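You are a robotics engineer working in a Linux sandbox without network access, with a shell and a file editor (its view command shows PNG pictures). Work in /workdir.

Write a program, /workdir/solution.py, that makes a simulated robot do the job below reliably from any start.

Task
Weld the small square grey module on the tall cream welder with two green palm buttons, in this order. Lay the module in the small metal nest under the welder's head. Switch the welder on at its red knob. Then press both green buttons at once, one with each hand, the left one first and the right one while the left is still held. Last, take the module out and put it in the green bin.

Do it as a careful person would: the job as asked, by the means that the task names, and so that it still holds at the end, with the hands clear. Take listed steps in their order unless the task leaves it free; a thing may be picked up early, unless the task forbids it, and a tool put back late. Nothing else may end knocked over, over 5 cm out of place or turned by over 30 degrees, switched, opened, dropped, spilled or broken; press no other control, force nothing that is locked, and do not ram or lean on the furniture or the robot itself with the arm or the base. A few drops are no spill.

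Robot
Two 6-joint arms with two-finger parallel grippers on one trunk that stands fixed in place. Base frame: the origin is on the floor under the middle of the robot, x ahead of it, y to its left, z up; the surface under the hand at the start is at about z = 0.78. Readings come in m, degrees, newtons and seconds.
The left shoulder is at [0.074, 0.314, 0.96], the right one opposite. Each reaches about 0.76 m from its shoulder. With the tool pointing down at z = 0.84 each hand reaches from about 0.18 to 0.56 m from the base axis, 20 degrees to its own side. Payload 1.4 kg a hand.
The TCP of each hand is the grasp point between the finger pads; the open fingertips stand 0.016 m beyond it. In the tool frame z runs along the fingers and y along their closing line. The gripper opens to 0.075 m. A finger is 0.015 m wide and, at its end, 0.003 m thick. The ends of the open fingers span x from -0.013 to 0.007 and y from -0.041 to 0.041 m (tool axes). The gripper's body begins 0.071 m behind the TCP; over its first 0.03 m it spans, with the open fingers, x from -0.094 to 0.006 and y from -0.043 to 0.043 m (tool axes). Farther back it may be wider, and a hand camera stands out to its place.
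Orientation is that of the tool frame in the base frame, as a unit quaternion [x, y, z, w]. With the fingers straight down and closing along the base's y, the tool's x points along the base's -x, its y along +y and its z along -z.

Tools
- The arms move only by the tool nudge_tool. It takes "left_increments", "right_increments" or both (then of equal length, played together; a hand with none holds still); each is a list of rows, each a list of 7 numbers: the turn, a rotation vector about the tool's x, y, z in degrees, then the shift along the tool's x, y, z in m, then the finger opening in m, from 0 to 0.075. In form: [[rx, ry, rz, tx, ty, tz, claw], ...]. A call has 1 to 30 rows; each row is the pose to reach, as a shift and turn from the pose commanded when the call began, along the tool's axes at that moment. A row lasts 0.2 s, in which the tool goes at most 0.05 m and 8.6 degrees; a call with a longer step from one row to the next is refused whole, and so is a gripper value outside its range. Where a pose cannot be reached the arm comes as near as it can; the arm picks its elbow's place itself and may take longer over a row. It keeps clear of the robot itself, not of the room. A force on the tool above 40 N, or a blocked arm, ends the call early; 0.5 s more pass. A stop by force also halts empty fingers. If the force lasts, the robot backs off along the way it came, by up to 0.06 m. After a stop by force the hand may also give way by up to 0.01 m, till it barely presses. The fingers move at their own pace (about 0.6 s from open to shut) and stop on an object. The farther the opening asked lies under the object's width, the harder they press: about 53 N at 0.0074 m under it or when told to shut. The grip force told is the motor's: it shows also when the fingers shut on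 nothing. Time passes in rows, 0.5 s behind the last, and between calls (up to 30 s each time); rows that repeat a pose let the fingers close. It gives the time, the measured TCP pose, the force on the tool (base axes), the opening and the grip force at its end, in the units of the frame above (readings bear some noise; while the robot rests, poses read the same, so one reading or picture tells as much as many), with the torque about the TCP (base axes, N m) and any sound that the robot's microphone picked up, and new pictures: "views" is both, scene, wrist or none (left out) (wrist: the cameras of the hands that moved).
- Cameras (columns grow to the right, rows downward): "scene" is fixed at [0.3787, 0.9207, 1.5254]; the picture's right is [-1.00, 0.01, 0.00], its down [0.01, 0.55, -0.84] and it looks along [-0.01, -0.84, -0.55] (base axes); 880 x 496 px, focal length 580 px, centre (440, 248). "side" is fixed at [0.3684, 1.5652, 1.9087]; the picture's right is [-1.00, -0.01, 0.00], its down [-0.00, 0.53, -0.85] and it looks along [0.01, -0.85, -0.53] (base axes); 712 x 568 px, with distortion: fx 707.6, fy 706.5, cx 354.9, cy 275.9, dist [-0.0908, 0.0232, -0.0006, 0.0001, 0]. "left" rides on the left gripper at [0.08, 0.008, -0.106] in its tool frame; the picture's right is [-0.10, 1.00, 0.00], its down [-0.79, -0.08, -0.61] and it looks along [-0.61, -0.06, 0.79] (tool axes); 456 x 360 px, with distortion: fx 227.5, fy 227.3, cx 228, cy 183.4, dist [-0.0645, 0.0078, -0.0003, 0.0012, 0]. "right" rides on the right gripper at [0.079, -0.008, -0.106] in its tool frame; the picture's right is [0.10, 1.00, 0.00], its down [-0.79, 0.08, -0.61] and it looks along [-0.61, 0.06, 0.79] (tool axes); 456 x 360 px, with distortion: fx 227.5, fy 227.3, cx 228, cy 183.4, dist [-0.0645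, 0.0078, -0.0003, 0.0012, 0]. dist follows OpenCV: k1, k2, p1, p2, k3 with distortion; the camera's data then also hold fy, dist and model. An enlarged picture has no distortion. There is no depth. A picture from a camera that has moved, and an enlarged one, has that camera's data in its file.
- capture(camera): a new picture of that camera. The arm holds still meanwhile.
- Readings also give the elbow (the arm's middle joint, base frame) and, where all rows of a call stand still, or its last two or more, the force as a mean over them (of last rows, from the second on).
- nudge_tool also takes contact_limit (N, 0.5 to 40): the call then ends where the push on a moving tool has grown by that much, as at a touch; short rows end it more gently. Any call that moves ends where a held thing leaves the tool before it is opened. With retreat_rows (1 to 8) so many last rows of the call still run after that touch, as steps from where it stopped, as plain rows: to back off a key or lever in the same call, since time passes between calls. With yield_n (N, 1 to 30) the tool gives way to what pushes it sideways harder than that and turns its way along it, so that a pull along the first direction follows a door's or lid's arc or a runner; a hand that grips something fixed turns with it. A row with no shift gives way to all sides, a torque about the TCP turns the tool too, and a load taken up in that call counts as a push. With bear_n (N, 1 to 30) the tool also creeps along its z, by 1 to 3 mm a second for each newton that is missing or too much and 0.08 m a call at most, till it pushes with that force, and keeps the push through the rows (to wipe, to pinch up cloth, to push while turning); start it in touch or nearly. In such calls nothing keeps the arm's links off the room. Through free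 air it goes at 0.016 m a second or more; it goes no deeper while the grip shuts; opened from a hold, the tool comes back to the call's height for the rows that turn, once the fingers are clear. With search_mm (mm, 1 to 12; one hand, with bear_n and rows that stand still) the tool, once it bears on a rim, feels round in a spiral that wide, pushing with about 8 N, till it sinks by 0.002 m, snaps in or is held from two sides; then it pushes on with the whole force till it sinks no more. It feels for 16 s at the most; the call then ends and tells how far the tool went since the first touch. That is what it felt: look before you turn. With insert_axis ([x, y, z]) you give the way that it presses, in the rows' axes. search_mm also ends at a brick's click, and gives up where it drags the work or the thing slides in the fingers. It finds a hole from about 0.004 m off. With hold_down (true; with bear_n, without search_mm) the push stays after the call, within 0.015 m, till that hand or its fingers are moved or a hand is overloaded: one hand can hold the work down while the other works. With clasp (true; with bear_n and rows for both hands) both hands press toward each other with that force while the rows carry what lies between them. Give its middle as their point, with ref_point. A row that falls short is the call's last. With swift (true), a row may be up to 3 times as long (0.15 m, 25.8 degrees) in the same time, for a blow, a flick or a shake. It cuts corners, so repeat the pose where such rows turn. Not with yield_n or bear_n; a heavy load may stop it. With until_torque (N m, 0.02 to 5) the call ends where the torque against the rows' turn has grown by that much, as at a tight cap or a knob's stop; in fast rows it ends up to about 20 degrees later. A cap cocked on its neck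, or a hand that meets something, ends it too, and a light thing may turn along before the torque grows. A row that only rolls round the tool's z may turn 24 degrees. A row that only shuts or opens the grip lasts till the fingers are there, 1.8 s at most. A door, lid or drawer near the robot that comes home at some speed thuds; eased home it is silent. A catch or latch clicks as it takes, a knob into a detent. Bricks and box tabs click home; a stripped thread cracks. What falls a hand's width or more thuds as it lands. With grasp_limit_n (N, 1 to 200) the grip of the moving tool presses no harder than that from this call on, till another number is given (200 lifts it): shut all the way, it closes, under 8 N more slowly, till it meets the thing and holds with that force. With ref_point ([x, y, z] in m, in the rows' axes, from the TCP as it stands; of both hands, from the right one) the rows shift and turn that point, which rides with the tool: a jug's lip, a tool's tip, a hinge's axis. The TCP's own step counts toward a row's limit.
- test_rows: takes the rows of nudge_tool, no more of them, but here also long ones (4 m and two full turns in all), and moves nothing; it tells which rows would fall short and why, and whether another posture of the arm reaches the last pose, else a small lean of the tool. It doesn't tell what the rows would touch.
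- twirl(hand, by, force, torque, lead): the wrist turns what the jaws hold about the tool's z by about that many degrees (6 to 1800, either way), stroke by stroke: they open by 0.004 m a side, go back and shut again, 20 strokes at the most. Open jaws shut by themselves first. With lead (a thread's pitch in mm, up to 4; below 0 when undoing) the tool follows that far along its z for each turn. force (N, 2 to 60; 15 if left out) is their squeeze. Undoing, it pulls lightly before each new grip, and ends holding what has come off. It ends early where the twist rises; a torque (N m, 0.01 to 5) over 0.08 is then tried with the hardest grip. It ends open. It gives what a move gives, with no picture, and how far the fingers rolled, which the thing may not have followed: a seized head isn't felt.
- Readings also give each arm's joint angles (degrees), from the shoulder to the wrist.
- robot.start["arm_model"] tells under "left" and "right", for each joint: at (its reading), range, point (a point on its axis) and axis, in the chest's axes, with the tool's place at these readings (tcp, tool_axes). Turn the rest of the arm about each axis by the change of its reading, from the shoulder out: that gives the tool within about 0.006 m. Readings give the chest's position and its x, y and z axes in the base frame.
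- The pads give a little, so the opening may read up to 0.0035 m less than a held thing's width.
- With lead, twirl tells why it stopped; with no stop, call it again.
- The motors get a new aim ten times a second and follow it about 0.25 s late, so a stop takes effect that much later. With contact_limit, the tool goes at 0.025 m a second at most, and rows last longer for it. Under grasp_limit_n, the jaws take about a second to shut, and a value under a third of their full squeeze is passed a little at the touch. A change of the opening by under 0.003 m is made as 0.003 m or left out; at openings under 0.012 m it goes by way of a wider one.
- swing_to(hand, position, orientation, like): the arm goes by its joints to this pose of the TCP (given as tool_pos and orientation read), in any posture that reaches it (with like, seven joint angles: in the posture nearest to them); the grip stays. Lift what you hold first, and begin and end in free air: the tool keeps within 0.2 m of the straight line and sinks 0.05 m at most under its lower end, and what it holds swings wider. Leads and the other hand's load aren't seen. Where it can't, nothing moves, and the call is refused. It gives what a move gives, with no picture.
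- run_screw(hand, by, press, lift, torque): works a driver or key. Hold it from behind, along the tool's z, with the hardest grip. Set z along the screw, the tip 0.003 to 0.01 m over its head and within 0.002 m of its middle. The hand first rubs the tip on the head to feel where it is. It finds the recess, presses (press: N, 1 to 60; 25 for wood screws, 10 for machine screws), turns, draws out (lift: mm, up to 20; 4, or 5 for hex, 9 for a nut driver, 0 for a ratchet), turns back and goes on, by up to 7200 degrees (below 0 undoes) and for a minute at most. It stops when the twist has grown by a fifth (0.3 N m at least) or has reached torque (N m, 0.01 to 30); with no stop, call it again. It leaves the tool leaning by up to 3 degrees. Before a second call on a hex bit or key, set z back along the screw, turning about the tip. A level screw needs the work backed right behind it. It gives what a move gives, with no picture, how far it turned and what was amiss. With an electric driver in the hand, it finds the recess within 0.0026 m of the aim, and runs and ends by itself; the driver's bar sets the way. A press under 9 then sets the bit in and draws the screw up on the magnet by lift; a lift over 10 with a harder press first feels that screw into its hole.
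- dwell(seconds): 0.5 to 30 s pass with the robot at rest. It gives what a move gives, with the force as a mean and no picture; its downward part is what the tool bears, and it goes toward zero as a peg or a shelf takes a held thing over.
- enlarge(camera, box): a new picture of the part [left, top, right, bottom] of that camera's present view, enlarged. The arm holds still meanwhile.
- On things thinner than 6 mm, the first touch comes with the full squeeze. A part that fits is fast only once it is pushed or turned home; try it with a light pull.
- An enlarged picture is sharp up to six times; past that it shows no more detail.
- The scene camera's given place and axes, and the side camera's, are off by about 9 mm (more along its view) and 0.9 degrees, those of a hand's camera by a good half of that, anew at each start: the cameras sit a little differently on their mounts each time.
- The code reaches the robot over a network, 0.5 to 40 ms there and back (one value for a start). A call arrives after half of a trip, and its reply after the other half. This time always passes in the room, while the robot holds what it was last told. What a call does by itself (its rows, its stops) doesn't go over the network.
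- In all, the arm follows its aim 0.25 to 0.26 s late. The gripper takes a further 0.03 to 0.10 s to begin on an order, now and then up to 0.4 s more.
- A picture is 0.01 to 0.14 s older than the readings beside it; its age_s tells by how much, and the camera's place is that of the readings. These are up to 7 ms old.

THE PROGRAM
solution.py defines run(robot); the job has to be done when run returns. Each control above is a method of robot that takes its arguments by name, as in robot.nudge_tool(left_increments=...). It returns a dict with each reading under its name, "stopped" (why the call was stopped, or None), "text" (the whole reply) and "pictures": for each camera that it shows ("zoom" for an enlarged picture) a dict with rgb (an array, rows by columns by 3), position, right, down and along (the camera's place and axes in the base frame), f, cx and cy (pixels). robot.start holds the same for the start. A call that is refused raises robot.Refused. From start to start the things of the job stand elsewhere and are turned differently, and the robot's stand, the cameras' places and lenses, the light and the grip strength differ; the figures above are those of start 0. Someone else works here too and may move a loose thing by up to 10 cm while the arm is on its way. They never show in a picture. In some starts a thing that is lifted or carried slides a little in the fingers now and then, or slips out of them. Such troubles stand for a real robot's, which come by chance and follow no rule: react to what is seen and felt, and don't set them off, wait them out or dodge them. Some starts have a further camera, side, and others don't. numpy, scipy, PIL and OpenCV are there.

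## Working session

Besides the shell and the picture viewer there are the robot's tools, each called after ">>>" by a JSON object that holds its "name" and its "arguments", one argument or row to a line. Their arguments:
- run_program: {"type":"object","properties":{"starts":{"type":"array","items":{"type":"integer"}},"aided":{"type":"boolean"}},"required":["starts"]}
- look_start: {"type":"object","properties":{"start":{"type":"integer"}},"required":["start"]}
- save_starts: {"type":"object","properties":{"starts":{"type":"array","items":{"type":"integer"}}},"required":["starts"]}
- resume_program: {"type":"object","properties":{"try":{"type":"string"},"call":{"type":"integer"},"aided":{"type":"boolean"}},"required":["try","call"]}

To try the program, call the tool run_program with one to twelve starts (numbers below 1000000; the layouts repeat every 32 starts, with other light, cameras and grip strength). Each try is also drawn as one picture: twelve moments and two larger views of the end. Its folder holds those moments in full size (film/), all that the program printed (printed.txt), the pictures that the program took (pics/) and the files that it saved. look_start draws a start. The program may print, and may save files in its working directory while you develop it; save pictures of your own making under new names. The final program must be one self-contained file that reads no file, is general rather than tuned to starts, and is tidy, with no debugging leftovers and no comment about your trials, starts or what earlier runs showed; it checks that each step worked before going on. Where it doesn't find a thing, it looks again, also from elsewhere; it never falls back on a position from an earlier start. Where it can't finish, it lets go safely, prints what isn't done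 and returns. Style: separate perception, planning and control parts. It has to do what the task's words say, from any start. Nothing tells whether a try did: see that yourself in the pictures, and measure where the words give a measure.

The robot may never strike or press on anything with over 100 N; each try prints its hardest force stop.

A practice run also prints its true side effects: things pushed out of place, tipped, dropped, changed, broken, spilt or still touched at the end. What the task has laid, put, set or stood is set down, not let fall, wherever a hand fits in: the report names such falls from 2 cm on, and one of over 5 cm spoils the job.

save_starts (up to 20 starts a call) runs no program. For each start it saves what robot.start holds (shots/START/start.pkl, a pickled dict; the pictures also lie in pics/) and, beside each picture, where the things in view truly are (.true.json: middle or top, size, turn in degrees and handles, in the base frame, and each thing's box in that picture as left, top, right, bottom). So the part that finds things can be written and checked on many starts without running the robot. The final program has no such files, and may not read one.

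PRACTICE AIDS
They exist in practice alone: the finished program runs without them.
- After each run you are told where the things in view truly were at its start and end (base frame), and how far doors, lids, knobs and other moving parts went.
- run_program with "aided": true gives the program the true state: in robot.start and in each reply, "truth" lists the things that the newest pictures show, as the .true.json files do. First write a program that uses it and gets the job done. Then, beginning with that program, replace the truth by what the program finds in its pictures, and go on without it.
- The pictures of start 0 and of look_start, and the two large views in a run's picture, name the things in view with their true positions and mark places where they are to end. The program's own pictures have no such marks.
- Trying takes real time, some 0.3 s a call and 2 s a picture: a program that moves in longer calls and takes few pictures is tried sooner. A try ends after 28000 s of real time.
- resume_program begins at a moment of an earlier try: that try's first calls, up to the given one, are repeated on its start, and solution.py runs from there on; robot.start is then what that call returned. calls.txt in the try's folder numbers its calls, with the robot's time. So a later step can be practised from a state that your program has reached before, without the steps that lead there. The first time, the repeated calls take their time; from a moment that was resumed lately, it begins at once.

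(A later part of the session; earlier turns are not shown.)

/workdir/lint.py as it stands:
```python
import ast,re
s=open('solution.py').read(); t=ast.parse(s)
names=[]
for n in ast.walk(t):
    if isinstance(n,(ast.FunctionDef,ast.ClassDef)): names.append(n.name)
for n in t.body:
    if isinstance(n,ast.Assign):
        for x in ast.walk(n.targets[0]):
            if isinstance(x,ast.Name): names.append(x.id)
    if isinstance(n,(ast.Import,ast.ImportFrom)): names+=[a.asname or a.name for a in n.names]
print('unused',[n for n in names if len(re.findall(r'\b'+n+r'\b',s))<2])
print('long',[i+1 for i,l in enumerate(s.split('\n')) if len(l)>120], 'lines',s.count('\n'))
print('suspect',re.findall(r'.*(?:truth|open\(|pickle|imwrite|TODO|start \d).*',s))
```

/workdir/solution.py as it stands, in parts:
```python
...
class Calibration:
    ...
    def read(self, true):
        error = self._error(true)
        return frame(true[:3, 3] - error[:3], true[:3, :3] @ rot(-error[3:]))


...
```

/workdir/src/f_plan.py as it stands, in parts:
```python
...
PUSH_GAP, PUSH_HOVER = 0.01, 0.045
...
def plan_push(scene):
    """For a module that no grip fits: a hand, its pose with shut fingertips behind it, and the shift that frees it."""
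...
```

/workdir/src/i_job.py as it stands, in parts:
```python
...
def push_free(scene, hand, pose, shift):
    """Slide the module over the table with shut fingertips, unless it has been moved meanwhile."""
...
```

```bash
cd /workdir && ls && wc -l src/*.py && cat build.sh && cat src/i_job.py
```

```text
__pycache__
ba.py
build.sh
debug.py
dev.py
dump.py
e1.py
e2.py
e3.py
e4.py
e5.py
e6.py
exp.py
geo.py
geo2.py
geo3.py
geo4.py
geo5.py
lg.sh
lib.py
lint.py
mont.py
old
pics
runs
shots
slips.py
sm.sh
solution.py
src
start0
sub.py
t1.py
t10.py
t11.py
t12.py
t13.py
t14.py
t15.py
t16.py
t17.py
t18.py
t19.py
t2.py
t20.py
t21.py
t22.py
t23.py
t24.py
t25.py
t26.py
t27.py
t3.py
t30.py
t31.py
t32.py
t33.py
t34.py
t35.py
t36.py
t37.py
t38.py
t39.py
t4.py
t40.py
t41.py
t42.py
t43.py
t44.py
t45.py
t46.py
t47.py
t48.py
t49.py
t5.py
t50.py
t51.py
t52.py
t53.py
t54.py
t55.py
t56.py
t6.py
t7.py
t8.py
t9.py
tmp
x1.py
x2.py
x3.py
x4.py
x5.py
x6.py
x7.py
x8.py
  108 src/a_geom.py
  182 src/b_model.py
  252 src/c_fit.py
  219 src/d_find.py
   98 src/e_kin.py
  414 src/f_plan.py
  177 src/g_hand.py
  230 src/h_look.py
  364 src/i_job.py
 2044 total
#!/bin/sh
cd /workdir; if [ "$1" = final ]; then cat src/*.py > solution.py; else cat src/*.py debug.py $1 > solution.py; fi; python3 -m py_compile solution.py


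# ---------------------------------------------------------------- control: handling the module

GRIP_NEWTONS = 45.0
MOST_TRANSFERS = 12
NEST_AIM, NEST_PLAY = 0.004, 0.0075
CLOSE_BY, PUSH_DRIFT = 0.03, 0.003


def tie_to_welder(scene, hand):
    """Correct a hand's calibration by a close look at the welder; tells whether it showed."""
    return register(scene, hand, hand.look(apply(scene.welder, box((-0.07, 0.04), (-0.135, 0.135), (-0.01, 0.12)))))


def face_nest(scene, hand, pose):
    """Go to a pose before the nest, and tie the hand to the welder there or else from a little higher."""
    for rise in (0, 0.02, 0.04):
        go(scene, hand, shifted(pose, [-rise, 0, rise]))
        if tie_to_welder(scene, hand):
            return hand.move([pose], SLOW) if rise else None
    raise Trouble(f"the {hand.side} hand's camera didn't make out the welder")


def hover(scene, transfer):
    """Bring the open hand near the module for a last look; returns the module's frame as it shows then.

    The flattest grips bring the camera down to the table, so for them the module is seen from a steeper pose.
    """
    hand, stance, flat = transfer.hand, scene.stance, tilt_of(transfer.grip) > max(FREE_TILTS) + 1
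    make_room(scene, hand)
    if flat and scene.on_welder(transfer.source):
        face_nest(scene, hand, scene.approach(transfer.source, transfer.grip)[0])
        return transfer.source
    pose = scene.approach(transfer.source, FREE_GRIPS[-1] if flat else transfer.grip)[0]
    poses = [pose, shifted(pose, [-0.02, 0, 0.03]), *scene.viewpoints(hand, transfer.source[:3, 3], NEAR)[:1]]
    if not any(measure_module(scene, hand) for _ in visit(scene, hand, poses)):
        raise Trouble("the module isn't where it was")
    source = min(quarter_turns(scene.module, 180), key=lambda turn: gap_between(turn, transfer.source)[1])
    if scene.stance != stance or np.any(np.greater(gap_between(source, transfer.source), (0.012, 10))):
        raise Trouble("the module has been moved")
    if gap_between(hand.pose, pose)[0] > 0.05:
        go(scene, hand, scene.approach(source, transfer.grip)[0])
    elif flat:
        hand.move(scene.approach(source, transfer.grip)[:1], SLOW)
    if flat:
        tie_to_welder(scene, hand)
    return source


def take(scene, transfer):
    """Grip the module and lift it."""
    hand, source = transfer.hand, hover(scene, transfer)
    *above, down = scene.approach(source, transfer.grip)
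    hand.reach(above)
    if hand.feel(down) > 0.007:
        raise Trouble("the fingers met something on their way down")
    hand.set_opening(0.0, grasp_limit_n=GRIP_NEWTONS)
    if hand.width > HELD_WIDTHS[1]:
        hand.set_opening(WIDE_OPEN)
        hand.reach([shifted(hand.pose, [0, 0, 0.004])])
        hand.set_opening(0.0, grasp_limit_n=GRIP_NEWTONS)
    if not hand.holds():
        raise Trouble("the fingers didn't shut on the module")
    ahead, _, height = (inverse(source) @ hand.pose)[:3, 3]
    hand.carry(frame([ahead, 0, height], transfer.grip[:3, :3]))
    above = scene.approach(source, hand.grip)[:-1]
    draw_back(hand, above[-1:] if gap_between(source, transfer.target)[0] < CLOSE_BY / 2 else above)


def draw_back(hand, above):
    hand.reach(above[-1:], 0.005)
    if len(above) > 1:
        hand.move(above[:1], SLOW)


def lower(hand, pose):
    """Lower the held module till it stands on something, which should be at pose; tells how far off the hand is.

    The soft arm slides away from its shoulder as it pushes down, so it aims a little short.
    """
    away = normed(pose[:2, 3] - hand.arm.points[0][:2])
    for depth in (0.006, 0.013, 0.025, 0.04):
        if hand.feel(shifted(pose, [*-PUSH_DRIFT * away, -depth])) > 0.0035:
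            return hand.pose[:3, 3] - pose[:3, 3]
    raise Trouble("there is nothing under the module")


def release(scene, hand):
    hand.relax()
    scene.module, scene.fallen = scene.laid(hand.pose @ inverse(hand.grip)), False
    hand.set_opening(RELEASE_OPENING)
    hand.carry(None)


def set_down(scene, hand, spot, tolerance):
    """Stand the held module within tolerance of spot, let go and draw back."""
    *above, down = scene.approach(spot, hand.grip)
    hand.reach(above[-1:], min(tolerance, 0.004))
    miss = lower(hand, down)
    for _ in range(2):
        if np.linalg.norm(miss[:2]) > tolerance + 0.001:
            hand.relax()
            hand.reach([shifted(down, [0, 0, miss[2] + 0.008])])
            miss = lower(hand, down)
    if miss[2] > 0.015:
        raise Trouble("something is in the way under the module")
    release(scene, hand)
    draw_back(hand, [shifted(pose, [*miss[:2], max(miss[2], 0)]) for pose in above])
    hand.set_opening(WIDE_OPEN)


def over_bin(scene, hand, spot):
    """Bring the held module over spot in the bin, or over a new one if the bin has been moved; returns the spot."""
    for _ in range(4):
        go(scene, hand, scene.approach(spot, hand.grip)[0])
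        before = scene.bin
        find_bin_again(scene, hand)
        spot = scene.bin @ inverse(before) @ spot
        if gap_between(hand.pose, scene.approach(spot, hand.grip)[0])[0] < 0.02 and scene.in_bin(spot):
            return spot
        spot = next(iter(plan_putting(scene, hand, bin_spots(scene))), None)
        if spot is None:
            break
    raise Trouble("the bin is out of reach with this grip")


def put(scene, hand, spot):
    """Carry the held module to spot and leave it there."""
    if scene.on_welder(spot) and gap_between(hand.pose, spot @ hand.grip)[0] < CLOSE_BY:
        return set_down(scene, hand, spot, 0.002)
    if scene.on_welder(spot):
        face_nest(scene, hand, scene.approach(spot, hand.grip)[0])
        return set_down(scene, hand, spot, 0.002)
    if scene.in_bin(spot):
        return set_down(scene, hand, over_bin(scene, hand, spot), 0.008)
    go(scene, hand, scene.approach(spot, hand.grip)[0])
    set_down(scene, hand, spot, 0.008)


def park(scene, hand):
    """Set the held module down at a free place on the table or, failing that, right where it is."""
    hand.relax()
    with contextlib.suppress(Trouble):
        here = scene.laid(hand.pose @ inverse(hand.grip))
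        *above, _ = scene.approach(here, hand.grip)
        if scene.on_welder(here) or hand.pose[2, 3] < above[-1][2, 3]:
            draw_back(hand, above)
    for spot in plan_parking(scene, hand)[:12:4]:
        with contextlib.suppress(Trouble):
            if hand.carrying():
                hand.relax()
                put(scene, hand, spot)
    with contextlib.suppress(Trouble):
        if hand.carrying():
            lower(hand, scene.laid(hand.pose @ inverse(hand.grip)) @ hand.grip)
            release(scene, hand)


def let_go(scene, hand):
    """After trouble: set the module down if it is still held, and raise the open hand."""
    if hand.carrying():
        park(scene, hand)
    if hand.grip is not None:
        scene.module = scene.laid(hand.pose @ inverse(hand.grip))
        scene.fallen = scene.ever_fallen = True
        hand.carry(None)
    hand.relax()
    hand.set_opening(WIDE_OPEN)
    hand.play([shifted(hand.aim, [0, 0, 0.012])])


def push_free(scene, hand, pose, shift):
    """Slide the module over the table with shut fingertips, unless it has been moved meanwhile."""
    planned = scene.module
    make_room(scene, hand)
    go(scene, hand, shifted(pose, [0, 0, PUSH_HOVER]))
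    if measure_module(scene, hand) and gap_between(planned, scene.module)[0] < 0.012:
        pose = shifted(pose, scene.module[:3, 3] - planned[:3, 3])
        hand.set_opening(0.0, grasp_limit_n=20)
        hand.reach([shifted(pose, [0, 0, 0.018])])
        if hand.feel(pose) < 0.007:
            scene.module = shifted(scene.module, shift - (hand.feel(shifted(pose, shift)) + PUSH_GAP) * normed(shift))
        hand.relax()
        hand.move([shifted(hand.pose, [0, 0, PUSH_HOVER] - PUSH_GAP * normed(shift))], SLOW)
        hand.set_opening(WIDE_OPEN)
    inspect_module(scene, hand)


def bring(scene, spots, grips, stances, arrived):
    """Take the module to one of spots(), in one of the stances, till arrived(tries) is seen to hold.

    A module that fell into place is taken up and set down again, if there is room for that.
    """
    for tries in range(MOST_TRANSFERS):
        if arrived(tries) and not scene.fallen:
            break
        transfer = plan_transfer(scene, spots(), grips) if scene.stance in stances else plan_righting(scene)
        if transfer is None:
            way_out = plan_push(scene)
            if way_out is None:
                break
            push_free(scene, *way_out)
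            continue
        try:
            take(scene, transfer)
            put(scene, transfer.hand, transfer.target)
            scene.stance, scene.failures = transfer.end_stance, []
            inspect_module(scene, transfer.hand)
        except Trouble as trouble:
            print(f"Trying again: {trouble}.")
            scene.failures.append(transfer.kind())
            let_go(scene, transfer.hand)
            search_anew(scene)
            inspect_module(scene)
    if not arrived(MOST_TRANSFERS):
        raise Trouble("the module couldn't be brought there")


def load_nest(scene):
    search(scene)
    inspect_module(scene)
    bring(scene, lambda: [scene.welder], NEST_GRIPS, (FACE_UP,),
          lambda tries: scene.in_nest(scene.module, min(NEST_AIM + 0.0005 * max(tries - 2, 0), NEST_PLAY)))


def unload_nest(scene):
    inspect_bin(scene)
    inspect_module(scene)
    bring(scene, lambda: bin_spots(scene), FREE_GRIPS, (FACE_UP, FACE_DOWN), lambda _: scene.in_bin(scene.module))


# ---------------------------------------------------------------- control: working the welder

BAR_WIDTHS = (0.005, 0.02)
PUSHES = (2, 2, 2, 2.5, 2.5, 3, 3, 4, 4, 4)


def is_on(scene, hand, pose):
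    """Look at the welder's front from before the knob, which pose grips, and note whether the welder is on."""
    for back in (0, 0, 0.03, 0.06):
        go(scene, hand, pose @ frame((0, 0, -KNOB_HOVER - back)))
        before = hand.pose
        sight = hand.look(apply(scene.welder, KNOB + box((0, 0.025), (-0.04, 0.04), (-0.04, 0.11))))
        if register(scene, hand, sight, search=7) and gap_between(before, hand.pose)[0] < 0.012:
            scene.knob = KNOB_ON if display_lit(sight, scene.welder) else 0.0
            return scene.knob == KNOB_ON
    raise Trouble("the knob wasn't made out")


def turn_knob(hand, pose, start, end):
    """Take the knob's bar at pose with the fingers rolled by start, roll them to end, let go and draw back."""
    hand.reach([pose @ frame((0, 0, -0.025))])
    there = hand.feel(pose) < 0.007
    straight = hand.aim
    if there:
        hand.roll(start)
        hand.set_opening(0.0, grasp_limit_n=GRIP_NEWTONS)
        if BAR_WIDTHS[0] < hand.width < BAR_WIDTHS[1]:
            hand.roll(end - start)
        hand.set_opening(KNOB_OPENING)
    back = frame((0, 0, -KNOB_HOVER))
    hand.play(in_steps([hand.aim, hand.aim @ back], *SLOW) + [straight @ back])


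def switch_on(scene):
    hand, pose = plan_turn(scene)
    turns = [(0, KNOB_ON + 3), (0, KNOB_ON + 7), (60, KNOB_ON + 7)]
    make_room(scene, hand)
    hand.set_opening(KNOB_OPENING)
    while not is_on(scene, hand, pose):
        if not turns:
            raise Trouble("the welder's display stays dark")
        turn_knob(hand, pose, *turns.pop(0))
    rest(scene, [hand])
    hand.set_opening(WIDE_OPEN)


def poise(scene, hand):
    """Bring a hand's shut fingertips close over its button; returns the pose in which they will touch it."""
    pose = plan_press(scene, hand)
    if pose is None:
        raise Trouble(f"the {hand.side} button is out of reach")
    go(scene, hand, shifted(pose, [0, 0, BUTTON_HOVER]) @ frame((0, 0, -0.03)))
    register(scene, hand, hand.look(apply(scene.welder, BUTTONS[hand.side] + box(*[(-0.03, 0.03)] * 2, (-0.02, 0)))))
    hand.set_opening(0.0, grasp_limit_n=20)
    hand.reach([shifted(pose, [0, 0, 0.012])], 0.004)
    return pose


def hold_button(hand, pose):
    """Push harder till the button clicks, then one step more, which keeps it down; tells all that was heard."""
    hand.feel(pose)
    heard = hand.heard
    for pushed, newtons in enumerate(PUSHES):
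        clicked = pushed and "click" in heard
        stopped = hand.push_down(pose, newtons)
        heard += hand.heard
        if clicked or stopped or hand.pose[2, 3] < pose[2, 3] - 0.016:
            break
    return heard


def press_buttons(scene):
    """Hold the left button and press the right one; the thud of the welder's head tells that it has welded."""
    left, right = scene.hands["left"], scene.hands["right"]
    for _ in range(3):
        poses = {hand: poise(scene, hand) for hand in (left, right)}
        above = {hand: shifted(hand.aim, [0, 0, 0.02]) for hand in poses}
        held = "click" in hold_button(left, poses[left])
        welded = held and "thud" in hold_button(right, poses[right]) + right.wait(1.5)
        for hand in (right, left):
            hand.play(in_steps([hand.aim, above[hand]], *SLOW))
            hand.move([hand.pose @ frame((0, 0, -0.05))])
            hand.set_opening(WIDE_OPEN)
        if welded:
            return
        switch_on(scene)
    raise Trouble("the welder's head wasn't heard to come down")


# ---------------------------------------------------------------- the job

STEPS = (("lay the module in the nest", load_nest), ("switch the welder on", switch_on),
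         ("press both green buttons", press_buttons), ("put the module in the green bin", unload_nest))


def recover(scene):
    """Empty both hands, draw them back and take stock of the workplace anew."""
    for hand in scene.hands.values():
        let_go(scene, hand)
        rest(scene, [hand])
    for hand in scene.hands.values():
        face_welder(scene, hand)
    search_anew(scene)


def carry_out(scene, step):
    for _ in range(2):
        try:
            return step(scene)
        except (Trouble, scene.hands["left"].robot.Refused) as trouble:
            print(f"Beginning the step again: {trouble}.")
            recover(scene)
    return step(scene)


def run(robot):
    hands = {side: Hand(robot, side) for side in ("left", "right")}
    steps, scene = list(STEPS), None
    try:
        scene = find_welder(robot, hands)
        while steps:
            carry_out(scene, steps[0][1])
            print(f"Done: {steps.pop(0)[0]}.")
    except (Trouble, robot.Refused) as trouble:
        print(f"Stopped: {trouble}. Not done: {'; '.join(name for name, _ in steps)}.")
    for hand in hands.values() if scene is not None else ():
        try:
            if steps:
                let_go(scene, hand)
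            rest(scene, [hand])
        except (Trouble, robot.Refused) as trouble:
            print(f"The {hand.side} hand wasn't drawn back: {trouble}.")
```

```bash
cd /workdir && cat src/f_plan.py
```

```text
# ---------------------------------------------------------------- planning: room, routes and grips

ARM_RADIUS = 0.05
AMPLE_ROOM, LEAST_ROOM = 0.02, 0.003
AMPLE_SLACK = np.radians(12)
RELEASE_OPENING = 0.064
TIP_GAP, NEST_TIP_GAP, EDGE_TIP_GAP = 0.005, 0.0075, 0.032
NEST_TILT, NEST_SETBACKS = 66.5, (0.017, 0.022, 0.027)
FREE_TILTS = (25.0, 31.0, 36.0, 40.0, 44.0, 49.0, 52.0)
EDGE_TILTS = (-20.0, -5.0, 10.0, 25.0, 40.0, 52.0, NEST_TILT)
RELEASE_COSTS = {0: 0.0, 30: 0.2, 45: 0.5, 62: 0.8, ON_EDGE: 4.0, FACE_DOWN: 10.0}
STAGE_X, PORCH_X = -0.133, -0.115
BIN_DOUBT, BIN_LEAN = 0.15, -30
REGRASP_COST, FAILURE_COST, LEAN_COST = 0.3, 0.4, 1.0
KNOB_OPENING, KNOB_HOVER = 0.04, 0.06
BUTTON_HOVER = 0.03
PUSH_GAP, PUSH_HOVER = 0.01, 0.045


def skin(solids, spacing=0.01):
    """Points that cover the surfaces of convex solids."""
    points = []
    for corners in solids:
        for triangle in corners[ConvexHull(corners).simplices]:
            count = int(np.ptp(triangle, axis=0).max() / (0.6 * spacing)) + 1
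            mixes = [(a, b, count - a - b) for a in range(count + 1) for b in range(count + 1 - a)]
            points.append(np.array(mixes) @ triangle / count)
    points = np.vstack(points)
    return np.vstack([*solids, points[np.unique(np.rint(points / spacing), axis=0, return_index=True)[1]]])


@functools.cache
def hand_skin(width):
    return skin([*gripper_solids(width), *camera_solids()])


def box_distance(points, pose, boxes, resting):
    """How far points are from boxes at pose. Resting points may come down onto a box as near as they like."""
    local = apply(inverse(pose), points).astype(np.float32)
    nearest = np.full(points.shape[:-1], np.inf, np.float32)
    for low, high in np.sort(np.float32(boxes), axis=2).transpose(0, 2, 1):
        gaps = np.maximum(np.maximum(low - local, local - high), 0)
        squares = np.einsum("...i,...i->...", gaps, gaps)
        nearest = np.minimum(nearest, np.where(resting & (local[..., 2] > high[2] - 0.001), np.inf, squares))
    return np.sqrt(nearest)


class Scene:
    """What is known about the workplace."""

    def __init__(self, hands, welder):
        self.hands, self.welder = hands, welder
        self.module = self.bin = self.edge = None
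        self.knob, self.stance = 0.0, FACE_UP
        self.fallen = self.ever_fallen = False
        self.failures = []
        self.clutter = np.zeros(grid(*TABLE_PATCH, 0, CELL).shape[:2], bool)

    def local(self, pose):
        return inverse(self.welder) @ pose

    def nearer_hand(self, place):
        """The hand on this place's side of the welder; the left one looks after what is in front of it."""
        return self.hands["left" if apply(inverse(self.welder), place)[1] > -0.12 else "right"]

    def note_table(self, edge, seen, odd):
        if self.edge is None:
            self.edge = edge
        cells = grid(*TABLE_PATCH, 0, CELL)
        self.clutter = np.where(seen, odd, self.clutter) & (cells[..., 0] > self.table_box()[0][0] + 0.02)
        if self.bin is not None:
            self.clutter &= np.any(np.abs(apply(inverse(self.local(self.bin)), cells)[..., :2]) > BIN_HALF, axis=-1)

    def table_box(self):
        front = TABLE_PATCH[0][0] if self.edge is None else self.edge
        return (front, 1.0), (-2.0, 2.0), (-0.2, -NEST_HEIGHT)

    def clutter_distance(self, points):
        """Clutter is only judged by colour, so it is shunned but never rules a move out."""
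        local = apply(inverse(self.welder), points)
        cells = (local[..., :2] - [TABLE_PATCH[0][0], TABLE_PATCH[1][0]]) / CELL
        flat = cv2.distanceTransform((~self.clutter).astype(np.uint8), cv2.DIST_L2, 3) * CELL
        beside = map_coordinates(flat, np.moveaxis(cells, -1, 0), order=0, mode="nearest")
        return np.maximum(np.hypot(beside, np.maximum(local[..., 2] + NEST_HEIGHT - CLUTTER_TOP, 0)), LEAST_ROOM)

    def room(self, hand, poses, width, grip=None, working=False):
        """For each pose of a hand its distance from all else, and the slack of its joints.

        grip is that of a carried module. A working hand may have its fingertips at a surface or round the module.
        """
        poses = np.asarray(poses)
        slack, balls = hand.arm.posture([hand.calibration.read(pose) for pose in poses])
        distance, reached = np.zeros(len(poses)), slack > -1
        shape = hand_skin(round(width, 3))
        if grip is not None:
            shape = np.vstack([shape, apply(inverse(grip), skin([module_solid(self.stance)]))])
        placed = shape @ poses[:, :3, :3].transpose(0, 2, 1) + poses[:, None, :3, 3]
        points = np.concatenate([placed, balls], axis=1)[reached]
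        resting = np.r_[shape[:, 2] > -0.025, np.zeros(balls.shape[1], bool)] & working
        radii = np.r_[np.zeros(len(shape)), np.full(balls.shape[1], ARM_RADIUS)]
        things = [*self.things(), (self.welder, [self.table_box()])]
        things += [(other.pose, HAND_BOXES) for other in self.hands.values() if other is not hand and not working]
        if not working and grip is None:
            things.append((self.module, [module_box(self.stance)]))
        gaps = [box_distance(points, pose, boxes, resting) for pose, boxes in things if pose is not None]
        distance[reached] = (np.minimum(np.min(gaps, axis=0), self.clutter_distance(points)) - radii).min(axis=1)
        return distance, slack

    def cost(self, hand, ways, width, grip=None, working=True):
        """Rates ways, each a few poses that a hand passes: 0 with room and reach to spare, inf if impossible."""
        distance, slack = (values.reshape(len(ways), -1).min(axis=1)
                           for values in self.room(hand, np.concatenate(ways), width, grip, working))
        cost = 4 * np.maximum(1 - distance / AMPLE_ROOM, 0) ** 2 + np.maximum(1 - slack / AMPLE_SLACK, 0) ** 2
        return np.where((distance >= LEAST_ROOM) & (slack >= 0), cost, np.inf)

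    def from_bin(self, points):
        """How far points are from the ground that the bin stands on, seen from above."""
        if self.bin is None:
            return np.full(len(points), np.inf)
        return np.linalg.norm(np.maximum(np.abs(apply(inverse(self.bin), points)[:, :2]) - BIN_HALF, 0), axis=1)

    def exposure(self, hand, corners):
        """How far a hand goes low beside the bin, which may have been moved, or carries the module over the welder."""
        points = np.array(in_steps([hand.pose, *corners], 0.01, 90))[:, :3, 3]
        exposed = (self.from_bin(points) < BIN_DOUBT) & (points[:, 2] < TABLE_Z + BIN_TOP + 0.03)
        if hand.grip is not None:
            local = apply(inverse(self.welder), points)
            exposed |= (local[:, 0] > PORCH_X) & (np.abs(local[:, 1]) < BASE_BOX[1][1] + MODULE_HALF)
        return np.linalg.norm(np.diff(points[:, :2], axis=0), axis=1) @ exposed[1:]

    def route(self, hand, goal):
        """Corners of a free way to goal, as little exposed, as low and as direct as there is room for.

        The way should keep as much room as there is at its ends, and gain some if there is hardly any.
        """
        ends = [self.local(hand.pose), self.local(goal)]
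        width = hand.opening if hand.grip is None else 2 * MODULE_HALF
        at_ends = self.room(hand, [hand.pose, goal], width, hand.grip)[0]
        fronts = (np.inf, STAGE_X - 0.01) if hand.grip is not None else (np.inf, -0.16, -0.26)
        routes = [[goal]]
        for rise, front in itertools.product((0, 0.02, 0.05, 0.09, 0.15), fronts):
            height = max(end[2, 3] for end in ends) + rise
            over = [frame([min(end[0, 3], front), end[1, 3], height], end[:3, :3]) for end in ends]
            routes.append([self.welder @ over[0], self.welder @ over[1], goal])
        best = (-np.inf, None)
        for corners in sorted(routes, key=lambda corners: self.exposure(hand, corners) // 0.03):
            poses = np.array(in_steps([hand.pose, *corners], 0.015, 6.0))
            distance, slack = self.room(hand, poses, width, hand.grip)
            from_ends = np.linalg.norm(poses[:, None, :3, 3] - [hand.pose[:3, 3], goal[:3, 3]], axis=-1)
            wanted = np.clip((at_ends + 0.2 * from_ends).min(axis=1), 0, np.clip(at_ends.min(), 0.01, AMPLE_ROOM))
            spare = (distance - wanted).min() + 0.002
            if slack.min() > -1 and spare >= 0:
                return corners
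            if slack.min() > -1 and spare > best[0] and np.all(distance[wanted > 0.004] > 0):
                best = (spare, corners)
        return best[1]

    def heading(self, hand, place):
        """The yaw in which a hand's arm points at a place."""
        way = place - hand.arm.points[0]
        return np.degrees(np.arctan2(way[1], way[0]))

    def things(self):
        """The welder and, once it has been found, the bin, each as its pose and the boxes that it takes up."""
        return [(self.welder, welder_boxes())] + ([] if self.bin is None else [(self.bin, bin_boxes())])

    def solids(self):
        """The welder and the bin as convex solids in the base frame."""
        return [apply(pose, box(*sides)) for pose, boxes in self.things() for sides in boxes]

    def viewpoints(self, hand, place, distance):
        """Different poses from which a hand's camera has a place in the clear ahead of the fingertips, best first."""
        yaw = 0.5 * self.heading(hand, place)
        choices = list(itertools.product((1.0, 1.4, 2.0), (5, 18, 30, 42), (0, -20, 20, -40, 40)))
        poses = [tool_frame(place, yaw + turn, tilt) @ frame((0, 0, -distance * far)) for far, tilt, turn in choices]
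        costs = np.abs(np.subtract(choices, (1, 28, 0))) @ [0.6, 0.01, 0.005]
        costs += self.cost(hand, [[pose] for pose in poses], hand.opening, working=False)
        marks = place + box((-MODULE_HALF, 0, MODULE_HALF), (-MODULE_HALF, MODULE_HALF), (0.005, MODULE_TOP))
        planes = [planes_of(solid) for solid in self.solids()]
        costs += [3 * hidden_by((pose @ hand.mount)[:3, 3], marks, planes).mean() for pose in poses]
        chosen = []
        for index in np.argsort(costs):
            if np.isfinite(costs[index]) and all(gap_between(poses[index], other)[0] > 0.07 for other in chosen):
                chosen.append(poses[index])
        return chosen

    def approach(self, spot, grip):
        """The poses by which a hand comes down to the module at spot, the last one being the grip."""
        pose = spot @ grip
        if self.on_welder(spot):
            lifted = shifted(pose, [0, 0, 0.016])
            back = max(self.local(spot)[0, 3] - PORCH_X, 0.05)
            return [shifted(lifted, -back * spot[:3, 0]), lifted, pose]
        height = BIN_TOP + 0.018 if self.in_bin(spot) else 0.036
        return [shifted(pose, [0, 0, height * part]) for part in (1, 0)]

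    def laid(self, pose):
        """The module's pose if it rests on whatever is under this pose; near a step, on the nearer of its levels."""
        x, y, z = self.local(pose)[:3, 3]
        levels = [max((zs[1] for xs, ys, zs in (BASE_BOX, NEST_BOX)
                       if xs[0] - margin < x < xs[1] + margin and abs(y) < ys[1] + margin), default=-NEST_HEIGHT)
                  for margin in (-0.008, 0.008)]
        flat = upright(apply(self.welder, [x, y, min(levels, key=lambda level: abs(level - z))]), yaw_of(pose))
        return shifted(flat, [0, 0, BIN_FLOOR_Z * self.in_bin(flat)])

    def could_lie(self, pose, stance):
        """Whether the module can rest at pose: held up by something, and not within the welder or a wall of the bin."""
        core = apply(self.laid(pose), skin([0.6 * module_solid(stance) + [0, 0, 0.008]], 0.005))
        free = all(box_distance(core, place, boxes, False).min() > 0 for place, boxes in self.things())
        on_table = self.local(pose)[0, 3] > self.table_box()[0][0]
        return free and on_table and gap_between(pose, self.laid(pose))[0] < 0.012

    def on_welder(self, spot):
        return apply(self.local(spot), module_solid(self.stance))[:, 2].min() + NEST_HEIGHT > BASE_HEIGHT / 2

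    def in_bin(self, spot):
        if self.bin is None:
            return False
        inside = (inverse(self.bin) @ spot)[:3, 3]
        return bool(np.all(np.abs(inside[:2]) < BIN_FLOOR) and inside[2] < BIN_TOP / 2)

    def in_nest(self, spot, tolerance):
        local = self.local(spot)
        square = self.stance == FACE_UP and abs(wrap(yaw_of(local), 90)) < 6
        return bool(square and np.all(np.abs(local[:3, 3]) < (tolerance, tolerance, 0.01)))


def grip_at(tilt, setback, gap):
    """The tool's pose in the module's frame, with the fingertips just clear of what the module lies on."""
    lean = np.radians(tilt)
    return tool_frame([-setback, 0, 0.016 * np.cos(lean) + 0.006 * np.sin(lean) + gap], 0, tilt)


NEST_GRIPS = [grip_at(NEST_TILT, setback, NEST_TIP_GAP) for setback in NEST_SETBACKS]
FREE_GRIPS = [grip_at(tilt, 0.008 * np.sin(np.radians(tilt)), TIP_GAP) for tilt in FREE_TILTS]
FAR_GRIPS = [grip_at(tilt, 0.024, TIP_GAP) for tilt in (44.0, 52.0)]
EDGE_GRIPS = [grip_at(tilt, 0.008 * np.sin(np.radians(tilt)), EDGE_TIP_GAP) for tilt in EDGE_TILTS]


def quarter_turns(spot, within=80):
    """The module's frame as seen from each of its sides, if that way is within so many degrees of straight ahead."""
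    turns = [spot @ upright((0, 0, 0), 90 * quarter) for quarter in range(4)]
    return [turn for turn in turns if abs(yaw_of(turn)) <= within]


def bin_spots(scene):
    """Places for the module on the bin's floor: level or, for the hand to reach farther, on its rear edge."""
    places = itertools.product(np.arange(-0.045, 0.046, 0.009), (0, -0.012, 0.012, -0.024, 0.024), (BIN_FLOOR_Z,))
    yaws = wrap(yaw_of(scene.bin) + np.arange(0, 180, 15), 180)
    level = [upright(apply(scene.bin, place), yaw) for place in places for yaw in yaws if abs(yaw) < 50]
    return level + [spot @ tipped(BIN_LEAN) for spot in level[::2]]


def stage_spots(scene, yaws=(0, -15, 15)):
    """Places on the table in front of the welder where the module can be set down to change grip or hand."""
    return [scene.welder @ upright((STAGE_X, y, -NEST_HEIGHT), yaw)
            for y in np.arange(-0.24, 0.25, 0.04) for yaw in yaws]


def crowding_costs(scene, spots):
    """The module is better set down well away from the bin."""
    return 4 * np.maximum(1 - scene.from_bin(np.array(spots)[:, :3, 3]) / BIN_DOUBT, 0) ** 2


def leaning_costs(spots):
    return LEAN_COST * (np.array(spots)[:, 2, 2] < 0.99)


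@dataclass
class Transfer:
    """One pick and place of the module; source and target are its frames as the hand sees them."""
    hand: object
    grip: np.ndarray
    source: np.ndarray
    target: np.ndarray
    cost: float
    end_stance: int

    def kind(self):
        return self.hand.side, round(tilt_of(self.grip))


def taking_costs(scene, hand, grip, spots):
    """Of two hands that can both take the module, the one that needn't reach across is preferred."""
    across = 0.002 * np.abs([scene.heading(hand, spot[:3, 3]) for spot in spots])
    return across + scene.cost(hand, [scene.approach(spot, grip) for spot in spots], WIDE_OPEN)


def putting_costs(scene, hand, grip, spots):
    return scene.cost(hand, [scene.approach(spot, grip) for spot in spots], RELEASE_OPENING, grip)


def carrying_costs(spot, others):
    return np.array([REGRASP_COST + 2 * gap_between(spot, other)[0] for other in others])


def best_transfer(scene, hand, grip, targets, costs):
    """The cheapest transfer with this hand and grip, given what it costs to end at each of the targets."""
    sources = quarter_turns(scene.module)
    taking = taking_costs(scene, hand, grip, sources)
    costs = costs + carrying_costs(scene.module, targets) + grip_cost(grip)
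    cost = taking.min() + costs.min()
    return Transfer(hand, grip, sources[np.argmin(taking)], targets[np.argmin(costs)], cost, scene.stance)


def cheapest(scene, transfers):
    """The best of the transfers, counting against each how often its like has just failed; None if none can be made."""
    return min((transfer for transfer in transfers if np.isfinite(transfer.cost)), default=None,
               key=lambda transfer: transfer.cost + FAILURE_COST * scene.failures.count(transfer.kind()))


def tilt_of(pose):
    return np.degrees(np.arccos(-pose[2, 2]))


def grip_cost(grip):
    """Upright grips are preferred, as they keep the camera off the table, and those near the module's middle."""
    return 0.7 * (1 + grip[2, 2]) + 200 * max(-grip[0, 3] - NEST_SETBACKS[0], 0)


def plan_transfer(scene, targets, grips):
    """The next transfer that takes the module to one of the targets, straight or by way of the table."""
    stages, transfers = stage_spots(scene), []
    onward = np.full(len(stages), np.inf)
    for hand, grip in itertools.product(scene.hands.values(), grips):
        putting = putting_costs(scene, hand, grip, targets) + leaning_costs(targets)
        if np.isfinite(putting.min()):
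            transfers.append(best_transfer(scene, hand, grip, targets, putting))
            rest = 1.5 * carrying_costs(targets[np.argmin(putting)], stages) + putting.min() + grip_cost(grip)
            onward = np.minimum(onward, taking_costs(scene, hand, grip, stages) + rest)
    onward += crowding_costs(scene, stages)
    first_grips = NEST_GRIPS if scene.on_welder(scene.module) else FREE_GRIPS + FAR_GRIPS
    for hand, grip in itertools.product(scene.hands.values(), first_grips):
        transfers.append(best_transfer(scene, hand, grip, stages, putting_costs(scene, hand, grip, stages) + onward))
    return cheapest(scene, transfers)


def plan_righting(scene):
    """The next transfer that brings an overturned module nearer to lying face up, by tipping the hand that holds it.

    It is let go on the table, either flat, or on edge, or leaning so far that it sinks back onto its bottom.
    """
    flat = scene.on_welder(scene.module)
    if scene.stance == ON_EDGE:
        sources = [(scene.module, ON_EDGE), (scene.module @ upright((0, 0, 0), 180), -ON_EDGE)]
        grips = EDGE_GRIPS[-1:] if flat else EDGE_GRIPS[:-1]
    else:
        sources = [(source, -FACE_DOWN) for source in quarter_turns(scene.module)]
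        grips = NEST_GRIPS[1:2] + ([] if flat else FREE_GRIPS[::2])
    spots, transfers = stage_spots(scene, range(-140, 141, 20)), []
    for hand, grip, (source, angle) in itertools.product(scene.hands.values(), grips, sources):
        taking = taking_costs(scene, hand, grip, [source])[0]
        for release, penalty in RELEASE_COSTS.items():
            change = tipped(np.copysign(release, angle)) @ inverse(tipped(angle))
            if np.isfinite(taking) and release <= scene.stance and tilt_of(change @ grip) < NEST_TILT + 1:
                targets = [spot @ change for spot in spots]
                costs = putting_costs(scene, hand, grip, targets) + carrying_costs(source, spots)
                costs += taking + penalty + crowding_costs(scene, spots)
                stance = FACE_UP if release < TOPPLING_ANGLE else release
                transfers.append(Transfer(hand, grip, source, targets[np.argmin(costs)], costs.min(), stance))
    return cheapest(scene, transfers)


def least_taking_cost(scene, spot):
    return min(taking_costs(scene, hand, grip, quarter_turns(spot)).min()
               for hand, grip in itertools.product(scene.hands.values(), FREE_GRIPS + FAR_GRIPS))


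def plan_push(scene):
    """For a module that no grip fits: a hand, its pose with shut fingertips behind it, and the shift that frees it."""
    if scene.stance == ON_EDGE or scene.on_welder(scene.module) or np.isfinite(least_taking_cost(scene, scene.module)):
        return None
    best = (np.inf, None)
    for side, length in itertools.product(quarter_turns(scene.module, 180), (0.03, 0.06)):
        tip, shift = apply(side, [-MODULE_HALF - PUSH_GAP, 0, 0.01]), length * side[:3, 0]
        onward = least_taking_cost(scene, shifted(side, shift))
        for hand, tilt in itertools.product(scene.hands.values(), (20, 30, 40, 48, 54)):
            pose = tool_frame(tip, scene.heading(hand, tip), tilt) @ frame(-FINGERTIP)
            way = [shifted(pose, part * shift) for part in (0.3, 0.65, 1)]
            cost = onward + 0.005 * tilt + scene.cost(hand, [[shifted(pose, [0, 0, PUSH_HOVER]), pose]], 0.0)[0]
            cost += scene.cost(hand, [way], 0.0, inverse(scene.module) @ pose)[0]
            if cost < best[0]:
                best = (cost, (hand, pose, shift * (1 + PUSH_GAP / length)))
    return best[1]


def plan_putting(scene, hand, spots, costs=0.0):
    """Those of the spots where a hand can set down the module that it holds, best first."""
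    costs += leaning_costs(spots) + putting_costs(scene, hand, hand.grip, spots) + carrying_costs(hand.pose, spots)
    return [spots[index] for index in np.argsort(costs) if np.isfinite(costs[index])]


def plan_parking(scene, hand):
    spots = stage_spots(scene)
    return plan_putting(scene, hand, spots, crowding_costs(scene, spots))


def plan_turn(scene):
    """The hand that reaches the knob best, and its pose with the fingers round the knob's bar."""
    start, end = (scene.welder @ tool_frame(KNOB, 0, 90, roll) for roll in (0, KNOB_ON))
    poses = [pose @ frame((0, 0, -back)) for pose in (start, end) for back in (0, KNOB_HOVER)]
    return max(scene.hands.values(), key=lambda hand: scene.room(hand, poses, KNOB_OPENING)[1].min()), start


def plan_press(scene, hand):
    """The pose in which a hand's shut fingertips touch the top of its button, or None."""
    top = apply(scene.welder, BUTTONS[hand.side])
    choices = list(itertools.product(range(20, 81, 6), (0, -12, 12, -24, 24)))
    poses = [tool_frame(top, scene.heading(hand, top) + turn, tilt) @ frame(-FINGERTIP) for tilt, turn in choices]
    costs = scene.cost(hand, [[shifted(pose, [0, 0, BUTTON_HOVER]), pose] for pose in poses], 0.0)
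    costs += np.abs(choices) @ [0.006, 0.002]
    return poses[np.argmin(costs)] if np.isfinite(costs.min()) else None
```

```bash
cd /workdir && cp -r src old/src_041pre && python3 - <<'E'
import re
p='src/f_plan.py'; s=open(p).read()
a=s.index('def least_taking_cost'); b=s.index('def plan_putting')
s=s[:a]+s[b:]
s=s.replace("PUSH_GAP, PUSH_HOVER = 0.01, 0.045\n","")
open(p,'w').write(s)
p='src/i_job.py'; s=open(p).read()
a=s.index('def push_free'); b=s.index('def bring')
s=s[:a]+s[b:]
old='''            way_out = plan_push(scene)
            if way_out is None:
                break
            push_free(scene, *way_out)
            continue
'''
assert old in s
s=s.replace(old,'            break\n')
open(p,'w').write(s)
E
./build.sh final && python3 lint.py; diff old/final_036.py solution.py
```

```text
unused []
long [] lines 1999
suspect []
19a20,23
> def normed(vector):
>     return vector / np.linalg.norm(vector)
> 
> 
381c385
<     for ahead in (rays.mean(axis=0) / np.linalg.norm(rays.mean(axis=0)), np.array([0, 0, -1.0])):
---
>     for ahead in (normed(rays.mean(axis=0)), np.array([0, 0, -1.0])):
468,470c472,473
<     ahead = middle / np.linalg.norm(middle)
<     across = np.cross([0, 1, 0], ahead)
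<     across /= np.linalg.norm(across)
---
>     ahead = normed(middle)
>     across = normed(np.cross([0, 1, 0], ahead))
871,872c874,875
< BIN_DOUBT = 0.15
< REGRASP_COST, FAILURE_COST = 0.3, 0.4
---
> BIN_DOUBT, BIN_LEAN = 0.15, -30
> REGRASP_COST, FAILURE_COST, LEAN_COST = 0.3, 0.4, 1.0
1092a1096
> FAR_GRIPS = [grip_at(tilt, 0.024, TIP_GAP) for tilt in (44.0, 52.0)]
1103c1107
<     """Places for the module on the bin's floor."""
---
>     """Places for the module on the bin's floor: level or, for the hand to reach farther, on its rear edge."""
1106c1110,1111
<     return [upright(apply(scene.bin, place), yaw) for place in places for yaw in yaws if abs(yaw) < 50]
---
>     level = [upright(apply(scene.bin, place), yaw) for place in places for yaw in yaws if abs(yaw) < 50]
>     return level + [spot @ tipped(BIN_LEAN) for spot in level[::2]]
1119a1125,1128
> def leaning_costs(spots):
>     return LEAN_COST * (np.array(spots)[:, 2, 2] < 0.99)
> 
> 
1177c1186
<         putting = putting_costs(scene, hand, grip, targets)
---
>         putting = putting_costs(scene, hand, grip, targets) + leaning_costs(targets)
1183c1192
<     first_grips = NEST_GRIPS if scene.on_welder(scene.module) else FREE_GRIPS
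---
>     first_grips = NEST_GRIPS if scene.on_welder(scene.module) else FREE_GRIPS + FAR_GRIPS
1217c1226
<     costs = costs + putting_costs(scene, hand, hand.grip, spots) + carrying_costs(hand.pose, spots)
---
>     costs += leaning_costs(spots) + putting_costs(scene, hand, hand.grip, spots) + carrying_costs(hand.pose, spots)
1383,1384c1392
<         way = pose[:3, 3] - self.pose[:3, 3]
<         way /= np.linalg.norm(way)
---
>         way = normed(pose[:3, 3] - self.pose[:3, 3])
1624a1633,1640
> def inspect_bin(scene):
>     """Improve on where the bin is taken to be, by a look with the nearer hand."""
>     hand = scene.nearer_hand(scene.bin[:3, 3])
>     for _ in visit(scene, hand, scene.viewpoints(hand, scene.bin[:3, 3], FAR)[:1]):
>         found = fit_bin(hand.look(), scene.bin, np.arange(-15, 16, 7.5))
>         scene.bin = scene.bin if found is None else found
> 
> 
1722c1738
<     away = pose[:2, 3] - hand.arm.points[0][:2]
---
>     away = normed(pose[:2, 3] - hand.arm.points[0][:2])
1724c1740
<         if hand.feel(shifted(pose, [*-PUSH_DRIFT * away / np.linalg.norm(away), -depth])) > 0.0035:
---
>         if hand.feel(shifted(pose, [*-PUSH_DRIFT * away, -depth])) > 0.0035:
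1846a1863
>     inspect_bin(scene)
1913,1914c1930,1931
<     for newtons in PUSHES:
<         clicked = "click" in heard
---
>     for pushed, newtons in enumerate(PUSHES):
>         clicked = pushed and "click" in heard
```

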